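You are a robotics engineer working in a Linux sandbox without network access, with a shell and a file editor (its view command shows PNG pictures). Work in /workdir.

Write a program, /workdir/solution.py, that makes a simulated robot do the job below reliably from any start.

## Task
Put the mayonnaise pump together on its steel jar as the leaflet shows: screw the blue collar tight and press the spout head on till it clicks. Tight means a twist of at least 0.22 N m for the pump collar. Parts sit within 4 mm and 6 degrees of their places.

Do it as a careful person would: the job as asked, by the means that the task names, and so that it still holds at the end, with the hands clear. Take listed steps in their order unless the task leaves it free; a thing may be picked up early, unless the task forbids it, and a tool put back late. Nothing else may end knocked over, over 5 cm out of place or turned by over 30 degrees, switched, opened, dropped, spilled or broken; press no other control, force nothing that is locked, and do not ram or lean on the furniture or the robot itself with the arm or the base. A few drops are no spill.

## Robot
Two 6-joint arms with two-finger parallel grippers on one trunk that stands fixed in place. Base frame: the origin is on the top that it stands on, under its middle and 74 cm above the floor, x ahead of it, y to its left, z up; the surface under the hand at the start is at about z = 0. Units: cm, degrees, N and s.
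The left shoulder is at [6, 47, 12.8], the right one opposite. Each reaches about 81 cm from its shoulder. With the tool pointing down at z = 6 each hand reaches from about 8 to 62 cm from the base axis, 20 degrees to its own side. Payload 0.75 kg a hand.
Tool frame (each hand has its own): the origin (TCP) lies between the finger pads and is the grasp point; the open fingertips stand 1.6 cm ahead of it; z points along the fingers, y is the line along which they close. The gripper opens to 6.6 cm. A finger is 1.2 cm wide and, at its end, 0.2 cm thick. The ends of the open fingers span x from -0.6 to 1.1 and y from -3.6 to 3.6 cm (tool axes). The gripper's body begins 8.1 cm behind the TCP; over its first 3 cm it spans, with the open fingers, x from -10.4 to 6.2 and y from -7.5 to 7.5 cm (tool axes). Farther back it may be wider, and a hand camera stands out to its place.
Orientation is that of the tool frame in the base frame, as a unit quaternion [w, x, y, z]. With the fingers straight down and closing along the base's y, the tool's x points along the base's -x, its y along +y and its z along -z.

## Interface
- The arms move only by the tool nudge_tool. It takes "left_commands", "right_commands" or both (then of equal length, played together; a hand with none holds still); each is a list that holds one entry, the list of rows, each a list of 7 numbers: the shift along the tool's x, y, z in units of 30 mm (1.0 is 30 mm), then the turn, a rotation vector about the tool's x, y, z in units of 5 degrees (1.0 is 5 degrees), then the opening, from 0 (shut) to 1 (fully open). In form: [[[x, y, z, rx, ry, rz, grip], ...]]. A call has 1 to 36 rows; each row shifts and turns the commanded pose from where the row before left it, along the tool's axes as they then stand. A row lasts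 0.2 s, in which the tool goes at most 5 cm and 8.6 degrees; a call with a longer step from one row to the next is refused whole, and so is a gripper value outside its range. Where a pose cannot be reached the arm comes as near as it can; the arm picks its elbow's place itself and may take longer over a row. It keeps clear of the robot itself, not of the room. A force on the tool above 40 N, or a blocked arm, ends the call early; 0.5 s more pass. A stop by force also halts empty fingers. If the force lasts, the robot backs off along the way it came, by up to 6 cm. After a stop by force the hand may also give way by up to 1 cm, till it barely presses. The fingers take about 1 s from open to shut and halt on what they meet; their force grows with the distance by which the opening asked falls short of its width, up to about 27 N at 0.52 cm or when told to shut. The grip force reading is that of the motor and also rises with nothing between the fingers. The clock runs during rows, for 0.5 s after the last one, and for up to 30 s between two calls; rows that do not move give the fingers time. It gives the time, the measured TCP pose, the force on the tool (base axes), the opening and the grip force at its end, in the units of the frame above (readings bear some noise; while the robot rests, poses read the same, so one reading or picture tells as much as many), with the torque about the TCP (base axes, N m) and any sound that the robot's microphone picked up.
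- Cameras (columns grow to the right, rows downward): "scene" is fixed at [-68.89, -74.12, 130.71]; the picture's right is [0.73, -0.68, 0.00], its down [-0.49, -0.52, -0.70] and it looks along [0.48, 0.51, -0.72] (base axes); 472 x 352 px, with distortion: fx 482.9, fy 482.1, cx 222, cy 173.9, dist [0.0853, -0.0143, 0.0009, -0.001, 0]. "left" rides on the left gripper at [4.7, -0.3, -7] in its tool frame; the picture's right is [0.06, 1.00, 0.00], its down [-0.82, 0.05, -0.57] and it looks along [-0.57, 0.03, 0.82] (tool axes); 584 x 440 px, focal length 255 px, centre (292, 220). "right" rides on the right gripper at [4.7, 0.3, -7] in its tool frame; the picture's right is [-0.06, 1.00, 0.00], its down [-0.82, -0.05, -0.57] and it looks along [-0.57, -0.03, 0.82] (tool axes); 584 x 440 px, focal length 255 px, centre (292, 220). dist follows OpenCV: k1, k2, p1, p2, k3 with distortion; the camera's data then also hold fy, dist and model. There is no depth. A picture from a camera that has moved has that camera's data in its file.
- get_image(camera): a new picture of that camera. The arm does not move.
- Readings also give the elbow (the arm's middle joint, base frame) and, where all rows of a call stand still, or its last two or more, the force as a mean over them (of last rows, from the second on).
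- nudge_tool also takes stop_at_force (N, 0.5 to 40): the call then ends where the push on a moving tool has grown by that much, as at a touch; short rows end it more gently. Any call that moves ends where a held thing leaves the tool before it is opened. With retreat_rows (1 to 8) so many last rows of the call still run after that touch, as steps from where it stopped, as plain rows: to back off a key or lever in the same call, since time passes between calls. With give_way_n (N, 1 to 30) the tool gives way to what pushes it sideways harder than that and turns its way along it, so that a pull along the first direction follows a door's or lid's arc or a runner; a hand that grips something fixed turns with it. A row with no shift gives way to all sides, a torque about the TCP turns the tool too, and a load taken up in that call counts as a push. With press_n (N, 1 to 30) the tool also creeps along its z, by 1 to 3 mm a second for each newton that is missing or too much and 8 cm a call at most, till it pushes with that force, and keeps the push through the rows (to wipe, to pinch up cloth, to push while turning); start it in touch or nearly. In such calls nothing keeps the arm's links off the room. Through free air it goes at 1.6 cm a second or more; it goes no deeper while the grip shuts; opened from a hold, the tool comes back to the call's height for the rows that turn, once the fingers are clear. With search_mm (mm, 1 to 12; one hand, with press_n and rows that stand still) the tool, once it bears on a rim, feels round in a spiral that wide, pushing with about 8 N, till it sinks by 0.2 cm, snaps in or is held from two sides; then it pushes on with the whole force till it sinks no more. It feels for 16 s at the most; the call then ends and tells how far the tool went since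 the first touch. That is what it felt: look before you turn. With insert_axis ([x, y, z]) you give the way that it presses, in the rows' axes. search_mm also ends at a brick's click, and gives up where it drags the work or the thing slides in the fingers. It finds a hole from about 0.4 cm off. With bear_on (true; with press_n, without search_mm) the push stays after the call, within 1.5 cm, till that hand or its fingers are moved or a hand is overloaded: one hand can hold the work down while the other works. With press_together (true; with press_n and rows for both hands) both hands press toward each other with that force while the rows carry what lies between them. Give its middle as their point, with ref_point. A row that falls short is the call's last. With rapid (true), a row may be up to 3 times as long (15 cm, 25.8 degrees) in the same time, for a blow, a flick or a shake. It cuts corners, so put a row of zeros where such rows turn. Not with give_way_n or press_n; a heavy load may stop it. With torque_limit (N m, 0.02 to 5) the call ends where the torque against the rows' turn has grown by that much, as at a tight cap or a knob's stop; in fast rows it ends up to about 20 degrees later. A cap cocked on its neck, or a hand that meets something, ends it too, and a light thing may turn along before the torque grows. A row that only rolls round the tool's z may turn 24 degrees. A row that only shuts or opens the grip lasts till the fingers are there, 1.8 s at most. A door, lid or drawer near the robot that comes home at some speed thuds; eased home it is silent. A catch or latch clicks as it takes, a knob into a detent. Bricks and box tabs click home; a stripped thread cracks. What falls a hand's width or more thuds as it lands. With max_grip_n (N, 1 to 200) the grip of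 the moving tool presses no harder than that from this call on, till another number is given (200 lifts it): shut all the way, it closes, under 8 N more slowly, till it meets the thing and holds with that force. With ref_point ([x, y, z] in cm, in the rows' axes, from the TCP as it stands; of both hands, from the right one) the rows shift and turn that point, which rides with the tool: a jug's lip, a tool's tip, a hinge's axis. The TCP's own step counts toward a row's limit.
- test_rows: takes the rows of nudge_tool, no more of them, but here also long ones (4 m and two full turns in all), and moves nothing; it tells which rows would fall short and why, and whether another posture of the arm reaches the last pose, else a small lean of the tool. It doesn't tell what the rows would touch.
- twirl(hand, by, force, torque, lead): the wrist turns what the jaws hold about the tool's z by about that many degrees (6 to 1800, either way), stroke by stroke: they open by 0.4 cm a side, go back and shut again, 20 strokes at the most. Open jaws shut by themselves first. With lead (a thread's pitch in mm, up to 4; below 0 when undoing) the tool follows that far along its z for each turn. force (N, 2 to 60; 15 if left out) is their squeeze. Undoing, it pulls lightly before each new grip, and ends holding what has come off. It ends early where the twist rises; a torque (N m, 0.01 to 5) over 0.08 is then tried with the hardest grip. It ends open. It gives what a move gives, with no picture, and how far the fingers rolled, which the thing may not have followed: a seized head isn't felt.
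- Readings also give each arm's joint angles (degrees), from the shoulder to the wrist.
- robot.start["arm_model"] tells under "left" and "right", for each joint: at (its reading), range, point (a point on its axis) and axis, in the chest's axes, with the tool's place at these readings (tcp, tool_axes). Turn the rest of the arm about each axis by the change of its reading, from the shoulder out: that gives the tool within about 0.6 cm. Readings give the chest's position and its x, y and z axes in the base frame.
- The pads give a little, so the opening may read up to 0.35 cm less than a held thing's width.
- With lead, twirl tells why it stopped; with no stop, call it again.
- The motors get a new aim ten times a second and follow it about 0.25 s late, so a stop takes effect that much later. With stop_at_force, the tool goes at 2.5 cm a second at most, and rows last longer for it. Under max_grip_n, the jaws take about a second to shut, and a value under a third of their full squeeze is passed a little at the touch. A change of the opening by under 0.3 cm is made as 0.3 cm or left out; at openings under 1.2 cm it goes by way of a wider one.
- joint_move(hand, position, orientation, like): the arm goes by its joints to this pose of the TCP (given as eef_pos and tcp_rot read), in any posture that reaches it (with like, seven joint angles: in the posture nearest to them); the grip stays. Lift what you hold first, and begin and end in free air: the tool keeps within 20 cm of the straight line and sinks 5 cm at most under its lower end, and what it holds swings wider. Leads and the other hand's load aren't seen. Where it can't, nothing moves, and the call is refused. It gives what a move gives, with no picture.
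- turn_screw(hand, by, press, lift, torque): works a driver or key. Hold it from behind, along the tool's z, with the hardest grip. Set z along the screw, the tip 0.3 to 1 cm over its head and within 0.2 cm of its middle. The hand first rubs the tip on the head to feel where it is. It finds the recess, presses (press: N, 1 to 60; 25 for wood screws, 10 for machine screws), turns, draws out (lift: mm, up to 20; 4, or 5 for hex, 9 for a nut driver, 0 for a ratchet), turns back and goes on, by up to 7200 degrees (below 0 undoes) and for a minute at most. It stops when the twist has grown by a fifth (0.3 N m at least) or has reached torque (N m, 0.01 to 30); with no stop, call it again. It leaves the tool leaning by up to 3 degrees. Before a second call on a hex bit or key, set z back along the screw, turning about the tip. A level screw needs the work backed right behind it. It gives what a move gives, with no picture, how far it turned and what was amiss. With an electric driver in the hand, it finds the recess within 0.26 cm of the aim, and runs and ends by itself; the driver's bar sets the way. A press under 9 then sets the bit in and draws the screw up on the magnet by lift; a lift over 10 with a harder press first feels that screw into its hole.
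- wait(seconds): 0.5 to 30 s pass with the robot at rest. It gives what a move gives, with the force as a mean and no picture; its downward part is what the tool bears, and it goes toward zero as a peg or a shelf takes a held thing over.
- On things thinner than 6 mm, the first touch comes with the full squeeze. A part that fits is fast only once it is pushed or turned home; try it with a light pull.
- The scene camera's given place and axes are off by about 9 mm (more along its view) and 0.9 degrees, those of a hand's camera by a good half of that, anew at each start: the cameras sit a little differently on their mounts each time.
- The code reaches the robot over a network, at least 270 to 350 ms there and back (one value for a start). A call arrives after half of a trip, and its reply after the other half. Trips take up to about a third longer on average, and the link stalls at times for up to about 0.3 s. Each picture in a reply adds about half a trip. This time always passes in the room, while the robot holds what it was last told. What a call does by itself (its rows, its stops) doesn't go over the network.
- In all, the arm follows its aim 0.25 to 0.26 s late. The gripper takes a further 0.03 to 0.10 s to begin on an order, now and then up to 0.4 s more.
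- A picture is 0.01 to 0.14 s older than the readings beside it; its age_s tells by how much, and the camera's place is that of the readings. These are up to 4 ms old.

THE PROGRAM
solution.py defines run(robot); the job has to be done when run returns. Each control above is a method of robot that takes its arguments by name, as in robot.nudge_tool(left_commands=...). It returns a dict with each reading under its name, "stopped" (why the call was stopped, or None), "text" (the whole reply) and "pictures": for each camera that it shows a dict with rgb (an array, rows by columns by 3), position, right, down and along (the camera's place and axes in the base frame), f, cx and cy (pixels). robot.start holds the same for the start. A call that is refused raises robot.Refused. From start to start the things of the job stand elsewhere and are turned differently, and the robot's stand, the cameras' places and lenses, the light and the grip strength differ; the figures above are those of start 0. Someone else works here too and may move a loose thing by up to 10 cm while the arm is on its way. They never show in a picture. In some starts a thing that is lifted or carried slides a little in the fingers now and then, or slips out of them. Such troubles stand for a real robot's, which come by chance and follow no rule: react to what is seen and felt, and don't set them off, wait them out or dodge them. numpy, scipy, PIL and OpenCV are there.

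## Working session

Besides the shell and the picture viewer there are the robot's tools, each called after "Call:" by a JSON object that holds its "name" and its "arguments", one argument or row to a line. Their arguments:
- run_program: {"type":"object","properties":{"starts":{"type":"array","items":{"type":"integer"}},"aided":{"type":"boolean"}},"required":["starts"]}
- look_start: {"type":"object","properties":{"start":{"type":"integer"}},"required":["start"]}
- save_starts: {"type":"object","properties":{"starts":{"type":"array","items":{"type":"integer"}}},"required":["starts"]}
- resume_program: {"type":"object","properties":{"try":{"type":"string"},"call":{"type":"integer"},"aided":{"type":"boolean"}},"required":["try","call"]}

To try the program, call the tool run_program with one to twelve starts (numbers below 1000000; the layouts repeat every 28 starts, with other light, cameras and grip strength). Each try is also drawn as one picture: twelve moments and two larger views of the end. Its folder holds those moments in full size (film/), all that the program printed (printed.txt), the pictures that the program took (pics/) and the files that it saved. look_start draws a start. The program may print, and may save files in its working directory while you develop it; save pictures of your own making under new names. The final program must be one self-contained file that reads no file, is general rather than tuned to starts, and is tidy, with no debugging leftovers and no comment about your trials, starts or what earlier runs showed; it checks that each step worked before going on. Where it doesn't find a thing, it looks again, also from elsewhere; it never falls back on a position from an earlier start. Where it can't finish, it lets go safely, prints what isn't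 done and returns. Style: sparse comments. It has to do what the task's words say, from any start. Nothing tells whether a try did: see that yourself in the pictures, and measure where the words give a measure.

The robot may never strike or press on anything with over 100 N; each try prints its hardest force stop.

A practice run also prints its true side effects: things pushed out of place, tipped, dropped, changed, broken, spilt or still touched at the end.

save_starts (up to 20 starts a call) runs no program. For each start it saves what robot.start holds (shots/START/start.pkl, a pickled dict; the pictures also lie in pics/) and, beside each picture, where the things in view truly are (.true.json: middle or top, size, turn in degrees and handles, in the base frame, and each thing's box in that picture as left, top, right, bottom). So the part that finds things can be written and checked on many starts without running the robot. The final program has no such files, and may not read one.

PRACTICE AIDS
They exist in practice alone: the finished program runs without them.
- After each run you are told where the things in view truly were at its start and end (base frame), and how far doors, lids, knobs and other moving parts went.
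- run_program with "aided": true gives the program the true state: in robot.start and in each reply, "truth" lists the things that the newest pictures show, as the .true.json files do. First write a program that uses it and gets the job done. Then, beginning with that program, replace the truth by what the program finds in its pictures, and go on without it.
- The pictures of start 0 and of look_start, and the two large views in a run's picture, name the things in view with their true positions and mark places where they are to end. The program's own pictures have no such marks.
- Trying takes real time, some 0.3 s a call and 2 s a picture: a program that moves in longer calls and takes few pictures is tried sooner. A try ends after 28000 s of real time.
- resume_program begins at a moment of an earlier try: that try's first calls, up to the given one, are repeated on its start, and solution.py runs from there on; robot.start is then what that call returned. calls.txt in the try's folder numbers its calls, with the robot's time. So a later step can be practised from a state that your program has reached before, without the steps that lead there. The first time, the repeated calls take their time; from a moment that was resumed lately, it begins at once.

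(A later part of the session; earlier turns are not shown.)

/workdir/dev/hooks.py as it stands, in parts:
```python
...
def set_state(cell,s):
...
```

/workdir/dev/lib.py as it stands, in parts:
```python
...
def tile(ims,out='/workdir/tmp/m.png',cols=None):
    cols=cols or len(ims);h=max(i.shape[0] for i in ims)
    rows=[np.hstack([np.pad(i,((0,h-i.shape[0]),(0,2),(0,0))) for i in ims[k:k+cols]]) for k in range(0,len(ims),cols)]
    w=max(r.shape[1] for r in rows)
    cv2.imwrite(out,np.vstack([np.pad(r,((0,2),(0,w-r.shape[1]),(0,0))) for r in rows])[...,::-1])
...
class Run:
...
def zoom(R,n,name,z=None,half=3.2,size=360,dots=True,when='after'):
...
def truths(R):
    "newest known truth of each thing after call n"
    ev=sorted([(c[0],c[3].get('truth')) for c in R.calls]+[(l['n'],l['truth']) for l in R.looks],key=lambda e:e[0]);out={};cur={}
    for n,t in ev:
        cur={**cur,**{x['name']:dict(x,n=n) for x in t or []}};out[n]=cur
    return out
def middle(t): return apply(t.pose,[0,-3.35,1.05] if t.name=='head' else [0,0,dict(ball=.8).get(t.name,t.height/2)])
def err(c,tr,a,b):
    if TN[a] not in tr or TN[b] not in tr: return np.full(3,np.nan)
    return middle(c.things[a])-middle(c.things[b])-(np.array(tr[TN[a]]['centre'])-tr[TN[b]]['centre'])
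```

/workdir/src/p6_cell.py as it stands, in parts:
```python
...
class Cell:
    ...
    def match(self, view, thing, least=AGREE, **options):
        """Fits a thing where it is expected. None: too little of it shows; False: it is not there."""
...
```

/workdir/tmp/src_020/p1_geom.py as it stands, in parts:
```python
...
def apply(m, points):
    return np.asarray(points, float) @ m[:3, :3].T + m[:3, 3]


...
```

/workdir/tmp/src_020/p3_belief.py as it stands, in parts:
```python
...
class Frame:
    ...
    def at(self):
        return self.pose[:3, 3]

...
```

Call:
{"name": "run_program", "arguments": {
  "starts": [80,81,82,83,84,85,86,87,88,89,90,91],
  "aided": true
}}

```text
start 80: the program ran to its end; ended at 792 s after 378 calls; force stops 0; side effects: none; picture: runs/027_start80/film.png
truly, at the start (base frame, cm): pump jar middle [13.5, -3.1, 5.2], turned -103.0 degrees; pump lid middle [14.4, 25.7, 2.5], turned -83.0 degrees; pump barrel middle [15.0, -28.0, 6.5], turned -90.0 degrees; valve ball middle [8.5, -22.0, 2.4], turned -90.0 degrees; pump spring middle [15.0, -22.0, 3.3], turned -90.0 degrees; pump plunger middle [8.5, -28.0, 3.8], turned -90.0 degrees; pump collar middle [4.5, 24.5, 1.9], turned -83.0 degrees; spout head middle [12.3, 14.9, 1.9], turned -83.0 degrees; draining stand middle [12.0, -25.0, 2.7], turned -90.0 degrees; draining board middle [11.8, 21.8, 0.4], turned -83.0 degrees
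truly, at the end (base frame, cm): pump jar middle [13.5, -3.1, 5.2], turned -104.0 degrees; pump lid middle [13.4, -3.2, 11.2], turned -106.0 degrees; pump plunger middle [13.4, -3.2, 15.3], turned -94.0 degrees; pump collar middle [13.4, -3.2, 13.0], turned -105.0 degrees; spout head middle [10.2, -2.2, 18.1], turned -106.0 degrees; draining stand middle [11.9, -25.0, 2.7], turned -90.0 degrees; draining board middle [11.8, 21.8, 0.4], turned -83.0 degrees; mayonnaise pump leaflet middle [36.5, 1.9, 13.3], turned -92.0 degrees

start 81: the program ran to its end; ended at 752 s after 347 calls; force stops 0; side effects: none; picture: runs/027_start81/film.png
truly, at the start (base frame, cm): pump jar middle [16.6, -2.5, 5.2], turned -79.0 degrees; pump lid middle [19.0, 27.2, 2.5], turned -92.0 degrees; pump barrel middle [20.0, -23.0, 6.5], turned -90.0 degrees; valve ball middle [13.5, -17.0, 2.4], turned -90.0 degrees; pump spring middle [20.0, -17.0, 3.3], turned -90.0 degrees; pump plunger middle [13.5, -23.0, 3.8], turned -90.0 degrees; pump collar middle [9.0, 27.5, 1.9], turned -92.0 degrees; spout head middle [15.2, 16.8, 1.9], turned -92.0 degrees; mayonnaise pump leaflet middle [44.5, 9.6, 13.3], turned -97.0 degrees; draining stand middle [17.0, -20.0, 2.7], turned -90.0 degrees; draining board middle [15.8, 23.8, 0.4], turned -92.0 degrees
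truly, at the end (base frame, cm): pump jar middle [16.6, -2.5, 5.2], turned -79.0 degrees; pump lid middle [16.6, -2.5, 11.2], turned -78.0 degrees; pump plunger middle [16.6, -2.5, 15.3], turned -84.0 degrees; pump collar middle [16.6, -2.5, 13.0], turned -97.0 degrees; spout head middle [13.3, -3.3, 18.1], turned -77.0 degrees; draining stand middle [17.0, -20.0, 2.7], turned -90.0 degrees; draining board middle [15.8, 23.8, 0.4], turned -92.0 degrees; mayonnaise pump leaflet middle [44.5, 9.6, 13.3], turned -97.0 degrees

start 82: the program ran to its end; ended at 776 s after 358 calls; force stops 0; side effects: none; picture: runs/027_start82/film.png
truly, at the start (base frame, cm): pump jar middle [18.1, 0.0, 5.2], turned -77.0 degrees; pump lid middle [19.3, 27.8, 2.5], turned -95.0 degrees; pump barrel middle [20.0, -23.0, 6.5], turned -90.0 degrees; valve ball middle [13.5, -17.0, 2.4], turned -90.0 degrees; pump spring middle [20.0, -17.0, 3.3], turned -90.0 degrees; pump plunger middle [13.5, -23.0, 3.8], turned -90.0 degrees; pump collar middle [9.4, 28.8, 1.9], turned -95.0 degrees; spout head middle [15.0, 17.7, 1.9], turned -95.0 degrees; mayonnaise pump leaflet middle [40.3, -4.3, 13.3], turned -95.0 degrees; draining stand middle [17.0, -20.0, 2.7], turned -90.0 degrees; draining board middle [16.0, 24.6, 0.4], turned -95.0 degrees
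truly, at the end (base frame, cm): pump jar middle [18.3, -0.1, 5.2], turned -79.0 degrees; pump lid middle [18.2, -0.1, 11.2], turned -80.0 degrees; pump plunger middle [18.3, -0.1, 15.3], turned -87.0 degrees; pump collar middle [18.2, -0.1, 13.0], turned -106.0 degrees; spout head middle [14.9, -0.7, 18.1], turned -80.0 degrees; draining board middle [16.0, 24.6, 0.4], turned -95.0 degrees; draining stand middle [17.0, -20.0, 2.7], turned -90.0 degrees; mayonnaise pump leaflet middle [40.3, -4.3, 13.3], turned -95.0 degrees

start 83: the program ran to its end; ended at 798 s after 379 calls; force stops 0; side effects: none; picture: runs/027_start83/film.png
truly, at the start (base frame, cm): pump jar middle [14.0, -3.5, 5.2], turned -103.0 degrees; pump lid middle [14.9, 23.8, 2.5], turned -88.0 degrees; pump barrel middle [15.0, -28.0, 6.5], turned -90.0 degrees; valve ball middle [8.5, -22.0, 2.4], turned -90.0 degrees; pump spring middle [15.0, -22.0, 3.3], turned -90.0 degrees; pump plunger middle [8.5, -28.0, 3.8], turned -90.0 degrees; pump collar middle [4.9, 23.4, 1.9], turned -88.0 degrees; spout head middle [11.8, 13.2, 1.9], turned -88.0 degrees; draining stand middle [12.0, -25.0, 2.7], turned -90.0 degrees; green t-shirt middle [34.2, -72.8, 4.4], its own corners (two of the hem, then the upper outer ends) [[24.7, -73.7, 0.5], [35.2, -70.8, 0.2], [26.1, -85.7, 1.2], [27.2, -66.8, 0.1]], the middle of its top edge [45.3, -76.0, 0.5], 12% lying open; mayonnaise pump leaflet middle [42.4, -3.7, 13.3], turned -94.0 degrees
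truly, at the end (base frame, cm): pump jar middle [13.9, -3.6, 5.2], turned -102.0 degrees; pump lid middle [13.9, -3.5, 11.2], turned -102.0 degrees; pump plunger middle [13.9, -3.6, 15.3], turned -66.0 degrees; pump collar middle [13.9, -3.5, 13.0], turned -89.0 degrees; spout head middle [10.5, -2.9, 18.1], turned -102.0 degrees; draining stand middle [12.0, -25.1, 2.7], turned -90.0 degrees; draining board middle [12.0, 20.2, 0.4], turned -88.0 degrees; mayonnaise pump leaflet middle [42.4, -3.7, 13.3], turned -94.0 degrees

start 84: the program ran to its end; ended at 830 s after 387 calls; force stops 0; side effects: none; picture: runs/027_start84/film.png
truly, at the start (base frame, cm): pump jar middle [16.1, 3.6, 5.2], turned -104.0 degrees; pump lid middle [19.3, 27.8, 2.5], turned -93.0 degrees; pump barrel middle [20.0, -23.0, 6.5], turned -90.0 degrees; pump spring middle [20.0, -17.0, 3.3], turned -90.0 degrees; pump plunger middle [13.5, -23.0, 3.8], turned -90.0 degrees; pump collar middle [9.4, 28.4, 1.9], turned -93.0 degrees; spout head middle [15.4, 17.5, 1.9], turned -93.0 degrees; mayonnaise pump leaflet middle [43.8, 0.6, 13.3], turned -99.0 degrees; draining stand middle [17.0, -20.0, 2.7], turned -90.0 degrees; draining board middle [16.1, 24.5, 0.4], turned -93.0 degrees
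truly, at the end (base frame, cm): pump jar middle [16.1, 3.6, 5.2], turned -104.0 degrees; pump lid middle [16.2, 3.4, 11.2], turned -104.0 degrees; pump collar middle [16.2, 3.4, 13.0], turned -102.0 degrees; spout head middle [12.9, 4.2, 18.1], turned -104.0 degrees; draining board middle [16.1, 24.5, 0.4], turned -93.0 degrees; draining stand middle [16.9, -20.0, 2.7], turned -90.0 degrees; mayonnaise pump leaflet middle [43.8, 0.6, 13.3], turned -99.0 degrees
the lid slipped out of the fingers; trying again
[58] found lid [18.55 28.54  0.81] yaw 83.1 lean 0.0

start 85: the program ran to its end; ended at 759 s after 353 calls; force stops 0; side effects: none; picture: runs/027_start85/film.png
truly, at the start (base frame, cm): pump jar middle [18.3, 0.7, 5.2], turned -123.0 degrees; pump lid middle [19.8, 27.8, 2.5], turned -99.0 degrees; pump barrel middle [20.0, -23.0, 6.5], turned -90.0 degrees; valve ball middle [13.5, -17.0, 2.4], turned -90.0 degrees; pump spring middle [20.0, -17.0, 3.3], turned -90.0 degrees; pump plunger middle [13.5, -23.0, 3.8], turned -90.0 degrees; pump collar middle [10.0, 29.4, 1.9], turned -99.0 degrees; spout head middle [14.9, 18.0, 1.9], turned -99.0 degrees; mayonnaise pump leaflet middle [43.9, -4.3, 13.3], turned -99.0 degrees; draining stand middle [17.0, -20.0, 2.7], turned -90.0 degrees; draining board middle [16.3, 24.8, 0.4], turned -99.0 degrees
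truly, at the end (base frame, cm): pump jar middle [18.3, 0.7, 5.2], turned -123.0 degrees; pump lid middle [18.3, 0.8, 11.2], turned -123.0 degrees; pump plunger middle [18.2, 0.8, 15.3], turned -80.0 degrees; pump collar middle [18.3, 0.8, 13.0], turned -101.0 degrees; spout head middle [15.4, 2.6, 18.2], turned -123.0 degrees; draining board middle [16.3, 24.8, 0.4], turned -99.0 degrees; draining stand middle [17.0, -20.0, 2.7], turned -90.0 degrees; mayonnaise pump leaflet middle [43.9, -4.3, 13.3], turned -99.0 degrees

start 86: the program ran to its end; ended at 741 s after 362 calls; force stops 0; side effects: none; picture: runs/027_start86/film.png
truly, at the start (base frame, cm): pump jar middle [16.1, 2.6, 5.2], turned -115.0 degrees; pump lid middle [19.6, 27.3, 2.5], turned -91.0 degrees; pump barrel middle [20.0, -23.0, 6.5], turned -90.0 degrees; valve ball middle [13.5, -17.0, 2.4], turned -90.0 degrees; pump spring middle [20.0, -17.0, 3.3], turned -90.0 degrees; pump plunger middle [13.5, -23.0, 3.8], turned -90.0 degrees; pump collar middle [9.6, 27.4, 1.9], turned -91.0 degrees; spout head middle [16.1, 16.9, 1.9], turned -91.0 degrees; mayonnaise pump leaflet middle [41.7, 3.9, 13.3], turned -97.0 degrees; draining stand middle [17.0, -20.0, 2.7], turned -90.0 degrees; draining board middle [16.5, 23.8, 0.4], turned -91.0 degrees
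truly, at the end (base frame, cm): pump jar middle [16.0, 2.6, 5.2], turned -116.0 degrees; pump lid middle [16.0, 2.6, 11.2], turned -115.0 degrees; pump plunger middle [16.0, 2.6, 15.3], turned -82.0 degrees; pump collar middle [16.0, 2.6, 13.0], turned -100.0 degrees; spout head middle [13.0, 4.0, 18.2], turned -114.0 degrees; draining board middle [16.5, 23.8, 0.4], turned -91.0 degrees; draining stand middle [17.0, -20.1, 2.7], turned -90.0 degrees; mayonnaise pump leaflet middle [41.7, 3.9, 13.3], turned -97.0 degrees

start 87: the program ran to its end; ended at 828 s after 391 calls; force stops 0; side effects: none; picture: runs/027_start87/film.png
truly, at the start (base frame, cm): pump jar middle [19.0, 6.8, 5.2], turned -83.0 degrees; pump lid middle [19.3, 29.8, 2.5], turned -87.0 degrees; pump barrel middle [18.5, -23.2, 6.5], turned -89.0 degrees; valve ball middle [11.9, -17.3, 2.4], turned -89.0 degrees; pump spring middle [18.4, -17.2, 3.3], turned -89.0 degrees; pump plunger middle [12.0, -23.3, 3.8], turned -89.0 degrees; pump collar middle [9.3, 29.4, 1.9], turned -87.0 degrees; spout head middle [16.4, 19.2, 1.9], turned -87.0 degrees; mayonnaise pump leaflet middle [46.4, -8.6, 13.3], turned -88.0 degrees; draining board middle [16.5, 26.2, 0.4], turned -87.0 degrees; draining stand middle [15.4, -20.3, 2.7], turned -89.0 degrees
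truly, at the end (base frame, cm): pump jar middle [19.1, 6.7, 5.2], turned -84.0 degrees; pump lid middle [19.2, 6.6, 11.2], turned -83.0 degrees; pump plunger middle [19.2, 6.6, 15.3], turned -94.0 degrees; pump collar middle [19.2, 6.6, 13.0], turned -100.0 degrees; spout head middle [15.9, 6.2, 18.1], turned -83.0 degrees; draining board middle [16.5, 26.2, 0.4], turned -87.0 degrees; draining stand middle [15.4, -20.3, 2.7], turned -89.0 degrees; mayonnaise pump leaflet middle [46.4, -8.6, 13.3], turned -88.0 degrees

start 88: the program ran to its end; ended at 810 s after 391 calls; force stops 0; side effects: none; picture: runs/027_start88/film.png
truly, at the start (base frame, cm): pump jar middle [17.9, -3.9, 5.2], turned -62.0 degrees; pump lid middle [19.3, 28.7, 2.5], turned -95.0 degrees; pump barrel middle [20.0, -23.0, 6.5], turned -90.0 degrees; valve ball middle [13.5, -17.0, 2.4], turned -90.0 degrees; pump spring middle [20.0, -17.0, 3.3], turned -90.0 degrees; pump plunger middle [13.5, -23.0, 3.8], turned -90.0 degrees; pump collar middle [9.3, 29.5, 1.9], turned -95.0 degrees; spout head middle [15.0, 18.5, 1.9], turned -95.0 degrees; mayonnaise pump leaflet middle [43.8, 3.6, 13.3], turned -105.0 degrees; draining stand middle [17.0, -20.0, 2.7], turned -90.0 degrees; draining board middle [16.0, 25.5, 0.4], turned -95.0 degrees
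truly, at the end (base frame, cm): pump jar middle [18.0, -3.9, 5.2], turned -62.0 degrees; pump lid middle [17.9, -3.9, 11.2], turned -154.0 degrees; pump plunger middle [17.9, -3.9, 15.3], turned -87.0 degrees; pump collar middle [17.9, -3.9, 13.0], turned -104.0 degrees; spout head middle [14.9, -5.3, 18.1], turned -65.0 degrees; draining board middle [16.0, 25.5, 0.4], turned -95.0 degrees; draining stand middle [17.0, -20.0, 2.7], turned -90.0 degrees; mayonnaise pump leaflet middle [43.8, 3.6, 13.3], turned -105.0 degrees
the lid slipped out of the fingers; trying again
[56] found lid [19.41 28.53  0.81] yaw 75.2 lean 0.0

start 89: the program ran to its end; ended at 813 s after 374 calls; force stops 0; side effects: none; picture: runs/027_start89/film.png
truly, at the start (base frame, cm): pump jar middle [13.6, -3.4, 5.2], turned -78.0 degrees; pump lid middle [14.9, 25.0, 2.5], turned -96.0 degrees; pump barrel middle [15.0, -28.0, 6.5], turned -90.0 degrees; valve ball middle [8.5, -22.0, 2.4], turned -90.0 degrees; pump spring middle [15.0, -22.0, 3.3], turned -90.0 degrees; pump plunger middle [8.5, -28.0, 3.8], turned -90.0 degrees; pump collar middle [5.0, 26.0, 1.9], turned -96.0 degrees; spout head middle [10.5, 14.9, 1.9], turned -96.0 degrees; draining stand middle [12.0, -25.0, 2.7], turned -90.0 degrees; green t-shirt middle [34.2, -72.8, 4.4], its own corners (two of the hem, then the upper outer ends) [[24.7, -73.7, 0.5], [35.2, -70.8, 0.2], [26.1, -85.7, 1.2], [27.2, -66.8, 0.1]], the middle of its top edge [45.3, -76.0, 0.5], 12% lying open; draining board middle [11.6, 21.8, 0.4], turned -96.0 degrees; mayonnaise pump leaflet middle [40.6, -2.0, 13.3], turned -104.0 degrees
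truly, at the end (base frame, cm): pump jar middle [13.6, -3.4, 5.2], turned -78.0 degrees; pump lid middle [13.6, -3.5, 11.2], turned -78.0 degrees; pump collar middle [13.6, -3.5, 13.0], turned -98.0 degrees; spout head middle [10.1, -4.4, 18.0], turned -78.0 degrees; draining stand middle [12.0, -25.0, 2.7], turned -90.0 degrees; draining board middle [11.6, 21.8, 0.4], turned -96.0 degrees; mayonnaise pump leaflet middle [40.6, -2.0, 13.3], turned -104.0 degrees

start 90: the program ran to its end; ended at 774 s after 355 calls; force stops 0; side effects: none; picture: runs/027_start90/film.png
truly, at the start (base frame, cm): pump jar middle [16.9, -2.1, 5.2], turned -93.0 degrees; pump lid middle [18.9, 28.8, 2.5], turned -87.0 degrees; pump barrel middle [20.1, -23.1, 6.5], turned -87.0 degrees; valve ball middle [13.4, -17.4, 2.4], turned -87.0 degrees; pump spring middle [19.9, -17.1, 3.3], turned -87.0 degrees; pump plunger middle [13.6, -23.4, 3.8], turned -87.0 degrees; pump collar middle [8.9, 28.2, 1.9], turned -87.0 degrees; spout head middle [16.1, 18.1, 1.9], turned -87.0 degrees; mayonnaise pump leaflet middle [42.1, -1.9, 13.3], turned -101.0 degrees; draining stand middle [17.0, -20.2, 2.7], turned -87.0 degrees; draining board middle [16.1, 25.1, 0.4], turned -87.0 degrees
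truly, at the end (base frame, cm): pump jar middle [16.9, -2.2, 5.2], turned -94.0 degrees; pump lid middle [16.9, -2.2, 11.2], turned -96.0 degrees; pump plunger middle [16.9, -2.2, 15.3], turned -83.0 degrees; pump collar middle [16.9, -2.2, 13.0], turned -101.0 degrees; spout head middle [13.6, -1.9, 18.1], turned -95.0 degrees; draining stand middle [16.8, -20.2, 2.7], turned -88.0 degrees; draining board middle [16.1, 25.1, 0.4], turned -87.0 degrees; mayonnaise pump leaflet middle [42.1, -1.9, 13.3], turned -101.0 degrees

start 91: the program ran to its end; ended at 620 s after 279 calls; force stops 1, the hardest at 40 N; side effects: none; picture: runs/027_start91/film.png
truly, at the start (base frame, cm): pump jar middle [13.9, -1.1, 5.2], turned -120.0 degrees; pump lid middle [13.7, 24.1, 2.5], turned -95.0 degrees; pump barrel middle [15.0, -28.0, 6.5], turned -90.0 degrees; pump spring middle [15.0, -22.0, 3.3], turned -90.0 degrees; pump plunger middle [8.5, -28.0, 3.8], turned -90.0 degrees; pump collar middle [3.8, 25.0, 1.9], turned -95.0 degrees; spout head middle [9.4, 14.0, 1.9], turned -95.0 degrees; draining stand middle [12.0, -25.0, 2.7], turned -90.0 degrees; green t-shirt middle [34.2, -72.8, 4.4], its own corners (two of the hem, then the upper outer ends) [[24.7, -73.7, 0.5], [35.2, -70.8, 0.2], [26.1, -85.7, 1.2], [27.2, -66.8, 0.1]], the middle of its top edge [45.3, -76.0, 0.5], 12% lying open; draining board middle [10.4, 20.9, 0.4], turned -95.0 degrees
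truly, at the end (base frame, cm): pump jar middle [13.9, -1.1, 5.2], turned -120.0 degrees; pump lid middle [9.2, 15.4, 5.9], turned -105.0 degrees; pump barrel middle [9.7, 17.3, 4.5], turned -43.0 degrees; pump plunger middle [8.1, 11.7, 8.9], turned -30.0 degrees; pump collar middle [8.6, 13.4, 7.6], turned -72.0 degrees; spout head middle [9.6, 16.9, 1.9], turned -107.0 degrees; draining board middle [10.4, 21.0, 0.4], turned -95.0 degrees; draining stand middle [12.1, -25.0, 2.7], turned -90.0 degrees; mayonnaise pump leaflet middle [36.1, 4.1, 13.3], turned -89.0 degrees
the collar is not where it was; trying again
[211] found collar [10.53 19.67  0.79] yaw -0.0 lean 0.0
[250] lowered collar False [-0.07  0.01  3.61] lean 0.8 yaw 27.2 F [ 1.1 -2.2 10.6]
[267] TROUBLE the lid was not found
[278] NOT DONE ['fit the collar', 'fit the head', 'screw the collar tight']
```

```bash
cd /workdir/dev; sed -n '/== collar 0/,$p' ../runs/027_start91/log.txt | cut -c1-190; python3 - <<'E'
from lib import *
R=Run('027_start91');T=truths(R)
for c in R.calls:
    if 238<=c[0]<=256:
        r=c[3];t=T[c[0]];h=t['pump collar'];p=t['pump plunger'];l=np.array(t['pump lid']['centre'])
        print(c[0],np.array(r['left_eef_pos']),'aim',c[4][0][:3,3],np.array(r['left_ft_force']),r.get('heard'),'lid',l,t['pump lid']['tilt'],'collar',np.array(h['centre'])-l,h.get('tilt'),'pl',np.array(p['centre'])-l,p.get('tilt'))
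E
```

```text
[201] == collar 0 t=442
[201] grasp left az -100 tilt 0 collar [ 2.94 25.38  0.79] yaw -0.0 lean 0.0
[203] look left left hand 0.87/87 board 1.00/66 collar 0.00/0 collar 0.00/0
[207] SETBACK the collar is not where it was
[207] == collar 1 t=457
[207] find collar
[209] look left left hand 0.93/93 board 1.00/96 collar 1.00/23 collar 0.05/3 collar 0.03/2 collar 0.09/6 collar 1.00/48 collar 0.15/11 collar 0.13/8 collar 0.10/7
[211] look left left hand 0.89/89 board 1.00/113 collar 0.97/73
[211] found collar [10.53 19.67  0.79] yaw -0.0 lean 0.0
[211] grasp left az -80 tilt 0 collar [10.53 19.67  0.79] yaw -0.0 lean 0.0
[213] look left left hand 0.93/93 board 0.99/66 collar 0.96/71
[218] look left left hand 0.92/92 board 1.00/38 collar 0.99/74
[220] look left board 1.00/32 collar 0.98/54
[222] look left board 1.00/63 collar 1.00/54
[225] look left board 0.00/0 stand 1.00/34 lid 1.00/49 barrel 0.74/17 plunger 0.00/0 plunger 0.00/0 collar 0.56/31 collar 0.96/54
[226] look right right hand 0.78/78 stand 0.00/0 lid 0.87/34 lid 0.87/34 barrel 0.85/51 plunger 0.79/37 plunger 0.78/36 collar 1.00/54
[228] look left board 0.00/0 stand 0.97/29 lid 1.00/47 barrel 0.47/9 plunger 0.00/0 plunger 0.00/0 collar 0.98/54
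[229] look right right hand 0.78/78 stand 0.00/0 lid 0.87/34 lid 0.90/35 barrel 0.87/52 plunger 0.85/28 plunger 0.82/28 collar 0.98/53
[234] lined [ 0.06 -0.18  8.99] lean 0.0 yaw 27.4 in hand [0.26 0.   1.13] [-0.01  0.01 -1.  ]
[250] lowered collar False [-0.07  0.01  3.61] lean 0.8 yaw 27.2 F [ 1.1 -2.2 10.6]
[253] look left board 0.00/0 stand 0.60/15 lid 0.00/0 lid 0.27/12 collar 0.88/49 collar 0.82/45
[254] look right right hand 0.78/78 stand 0.00/0 lid 0.05/2 lid 0.51/20 collar 0.93/53
[257] find lid
[259] look right right hand 0.87/87 stand 0.00/0 lid 0.16/10 lid 0.59/37 lid 0.13/6 lid 0.24/15
[261] look right right hand 0.84/84 stand 1.00/10 lid 0.46/21 lid 0.27/11 lid 0.57/26 lid 0.84/38
[263] look right right hand 0.88/88 stand 0.00/0 lid 0.59/34
[265] look right right hand 0.88/88 stand 0.95/35 lid 0.66/41 lid 0.37/23 lid 0.33/21 lid 0.40/26
[267] TROUBLE the lid was not found
[267] look right right hand 0.91/91 stand 0.00/0 lid 0.54/32 lid 0.56/33 lid 0.24/8 lid 0.18/9
[270] STOPPED stopped in row 4 (left hand): the force on the tool passed its limit at 40 N (the readings are from after the stop); the commanded pose is now the measured one
[278] NOT DONE ['fit the collar', 'fit the head', 'screw the collar tight']
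[278] == end t=619
238 [13.62 -2.61 17.45] aim [13.43 -2.55 18.37] [ 1.1 -8.7  3. ] None lid [13.9 -1.2 11.2] 0 collar [ 0.2 -0.1  4.6] 1 pl [ 0.2 -0.1  4.1] 0
239 [13.58 -2.46 16.83] aim [13.44 -2.55 17.85] [ 0.1  3.8 -1.5] None lid [13.9 -1.2 11.2] 0 collar [0.2 0.  4. ] 1 pl [ 0.2 -0.1  4.1] 0
240 [13.66 -2.45 16.63] aim [13.44 -2.57 17.67] [-0.1  2.4 -1.8] None lid [13.9 -1.2 11.2] 0 collar [0.2 0.  3.8] 1 pl [ 0.2 -0.1  4.1] 0
241 [13.64 -2.46 16.64] aim [13.33 -2.61 17.68] [-0.2 -1.   1. ] None lid [13.9 -1.2 11.2] 0 collar [0.2 0.  3.8] 1 pl [ 0.2 -0.1  4.1] 0
242 [13.48 -2.6  16.46] aim [13.24 -2.66 17.68] [ 0.9 -5.5  1.1] None lid [13.9 -1.2 11.2] 0 collar [ 0.1 -0.1  3.6] 1 pl [ 0.1 -0.1  4.1] 0
243 [13.47 -2.59 16.46] aim [13.25 -2.6  17.67] [ 0.8 -4.7  0.6] None lid [13.9 -1.2 11.2] 0 collar [ 0.  -0.1  3.6] 1 pl [ 0.1 -0.1  4.1] 0
244 [13.44 -2.34 16.49] aim [13.26 -2.55 17.67] [ 0.4  5.3 -2.3] None lid [13.9 -1.2 11.2] 0 collar [0.  0.1 3.7] 0 pl [0.1 0.1 4.1] 1
245 [13.44 -2.41 16.5 ] aim [13.3  -2.68 17.68] [-0.9  6.5 -3.5] None lid [13.9 -1.2 11.2] 0 collar [0.  0.1 3.7] 0 pl [0.1 0.  4.1] 1
246 [13.48 -2.51 16.52] aim [13.34 -2.75 17.69] [ 0.5  1.3 -0.6] None lid [13.9 -1.2 11.2] 0 collar [ 0.1 -0.1  3.7] 1 pl [0.1 0.  4.1] 0
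247 [13.58 -2.48 15.87] aim [13.29 -2.65 16.81] [-0.8  5.1 -1.5] None lid [13.9 -1.2 11.2] 0 collar [0.2 0.  3. ] 1 pl [0.2 0.  4.1] 0
248 [13.42 -2.55 15.6 ] aim [13.24 -2.68 16.17] [ 2.5 -9.4 10. ] None lid [13.9 -1.3 11.2] 0 collar [0.  0.  2.7] 1 pl [0.1 0.  4.2] 1
249 [13.44 -2.55 15.57] aim [13.37 -2.67 15.87] [0.3 1.2 6.6] None lid [13.9 -1.3 11.2] 0 collar [0.  0.  2.7] 0 pl [0.1 0.  4.1] 0
250 [13.45 -2.56 15.55] aim [13.3  -2.68 15.57] [ 1.1 -2.2 10.6] None lid [13.9 -1.3 11.2] 0 collar [0.  0.  2.7] 0 pl [0.1 0.  4.1] 0
251 [13.55 -2.49 22.02] aim [13.56 -2.48 23.37] [-1.8  7.8 -6.1] None lid [14.  -1.2 17.7] 1 collar [0.  0.  2.7] 1 pl [ 0.1 -0.1  4.1] 1
252 [13.55 -2.45 23.42] aim [13.54 -2.37 24.58] [ 0.2 -0.8 -1. ] None lid [14.  -1.2 19.1] 1 collar [0.  0.  2.7] 1 pl [0.1 0.  4.1] 1
255 [13.57 -2.5  26.35] aim [13.47 -2.32 27.49] [-0.8  7.9 -5.3] None lid [14.  -1.2 22. ] 1 collar [ 0.  -0.1  2.7] 1 pl [ 0.1 -0.1  4.1] 1
256 [19.28 26.08 26.15] aim [19.44 26.19 26.51] [ 0.  -1.5 -3.2] None lid [19.2 27.1 22. ] 1 collar [0.  0.  2.7] 1 pl [0.1 0.  4.1] 1
```

View /workdir/runs/027_start91/film.png

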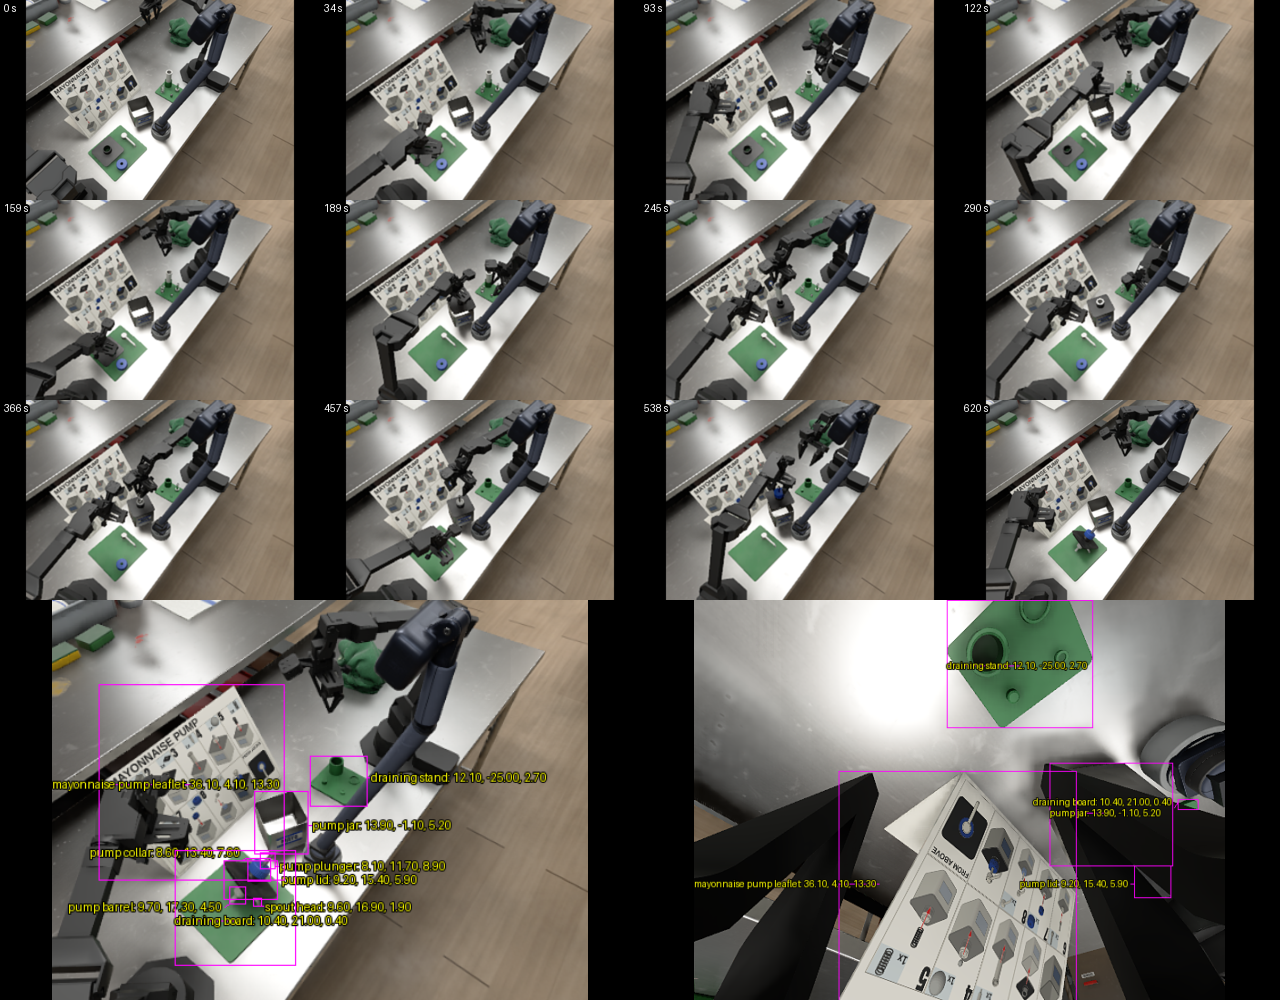

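```bash
cd /workdir/dev; python3 - <<'E'
from lib import *
R=Run('027_start91');T=truths(R);c=R.cell
for l in R.looks:
    if l['n'] in (218,220,222,225,226,228,229):
        for w in ('before','after'):
            set_state(c,l[w]);print(l['n'],w,'collar-lid err',err(c,T[l['n']],'collar','lid'),'lid z %.2f'%c.lid.at[2],'in hand',apply(c.things['collar'].value,[0,0,1.15]),'true collar z',T[l['n']]['pump collar']['centre'][2],'est %.2f'%middle(c.things['collar'])[2])
tile([zoom(R,n,'collar',half=6,size=380,dots=True) for n in (222,225,226,229)],cols=4)
E
cat > zerr.py <<'E'
from lib import *
import re
for pre in sys.argv[1:]:
  for d in sorted(glob.glob('/workdir/runs/%s*'%pre)):
    out=[]
    for l in open(d+'/log.txt'):
        m=re.match(r'\[(\d+)\] lowered (lid|collar|plunger|head) (\w+) \[(.*?)\]',l)
        if m: out.append('%s%s %.2f'%(m[2][0],'' if m[3]=='True' else '!',float(m[4].split()[2])-dict(lid=9.5,collar=3.25,plunger=9.9,head=7.6)[m[2]]))
    print(d[-2:],*out,end=' | ')
E
python3 zerr.py 026 027
```

```text
218 before collar-lid err [-0.15  0.21  0.01] lid z 9.50 in hand [10.5  19.65  1.93] true collar z 1.9 est 1.90
218 after collar-lid err [-0.16  0.19  0.01] lid z 9.50 in hand [10.5  19.63  1.93] true collar z 1.9 est 1.90
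220 before collar-lid err [-0.16  0.19  0.01] lid z 9.50 in hand [ 0.29 -0.02  0.83] true collar z 1.9 est 1.90
220 after collar-lid err [-0.14  0.19  0.02] lid z 9.50 in hand [0.28 0.01 0.81] true collar z 1.9 est 1.92
222 before collar-lid err [-0.2   0.19  0.01] lid z 9.50 in hand [0.28 0.01 0.81] true collar z 6.5 est 6.50
222 after collar-lid err [-0.18  0.18 -0.04] lid z 9.50 in hand [0.27 0.01 0.85] true collar z 6.5 est 6.45
225 before collar-lid err [0.04 0.06 0.25] lid z 9.50 in hand [0.27 0.01 0.85] true collar z 21.2 est 21.45
225 after collar-lid err [ 0.03 -0.09 -0.04] lid z 9.49 in hand [0.25 0.01 1.18] true collar z 21.2 est 21.16
226 before collar-lid err [ 0.03 -0.09 -0.04] lid z 9.49 in hand [0.25 0.01 1.18] true collar z 21.2 est 21.16
226 after collar-lid err [ 0.01 -0.06  0.09] lid z 9.49 in hand [0.26 0.   1.12] true collar z 21.2 est 21.27
228 before collar-lid err [-0.11 -0.01 -0.01] lid z 9.49 in hand [0.26 0.   1.12] true collar z 20.0 est 19.97
228 after collar-lid err [-0.05 -0.07 -0.02] lid z 9.49 in hand [0.25 0.01 1.15] true collar z 20.0 est 19.97
229 before collar-lid err [-0.05 -0.07 -0.02] lid z 9.49 in hand [0.25 0.01 1.15] true collar z 20.0 est 19.97
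229 after collar-lid err [-0.06 -0.06  0.02] lid z 9.49 in hand [0.26 0.   1.13] true collar z 20.0 est 20.01
49 l 0.12 p 0.09 c 0.10 h 0.03 | 62 l 0.08 p 0.12 c -0.05 h -0.10 | 70 l 0.04 p 0.12 c 0.02 h 0.00 | 71 l -0.02 p 0.10 c 0.01 h -0.05 | 72 l 0.02 p 0.09 c 0.06 h 0.01 | 73 l 0.32 p 0.11 c 0.13 h 0.01 | 74 l 0.00 p 0.09 c 0.03 h -0.06 | 75 l 0.04 p 0.13 c 0.06 h -0.03 | 76 l 0.03 p 0.14 c 0.02 h 0.14 | 77 l 0.09 p 0.11 c 0.05 h 0.00 | 78 l -0.01 p 0.13 c 0.00 h 0.14 | 79 l 0.03 p 0.07 c 0.02 h 0.07 | 80 l 0.06 p 0.09 c 0.03 h -0.03 | 81 l 0.08 p 0.13 c 0.04 h -0.04 | 82 l 0.08 p 0.10 c 0.03 h -0.04 | 83 l 0.35 p 0.11 c 0.10 h 0.04 | 84 l -0.01 p 0.13 c 0.05 h -0.03 | 85 l 0.04 p 0.12 c 0.05 h -0.02 | 86 l 0.05 p 0.12 c 0.05 h 0.09 | 87 l 0.01 p 0.09 c 0.03 h 0.02 | 88 l 0.12 p 0.12 c 0.02 h -0.08 | 89 l 0.06 p 0.14 c 0.10 h -0.02 | 90 l 0.04 p 0.12 c 0.13 h -0.04 | 91 l 0.08 p 0.09 c! 0.36 | 
```

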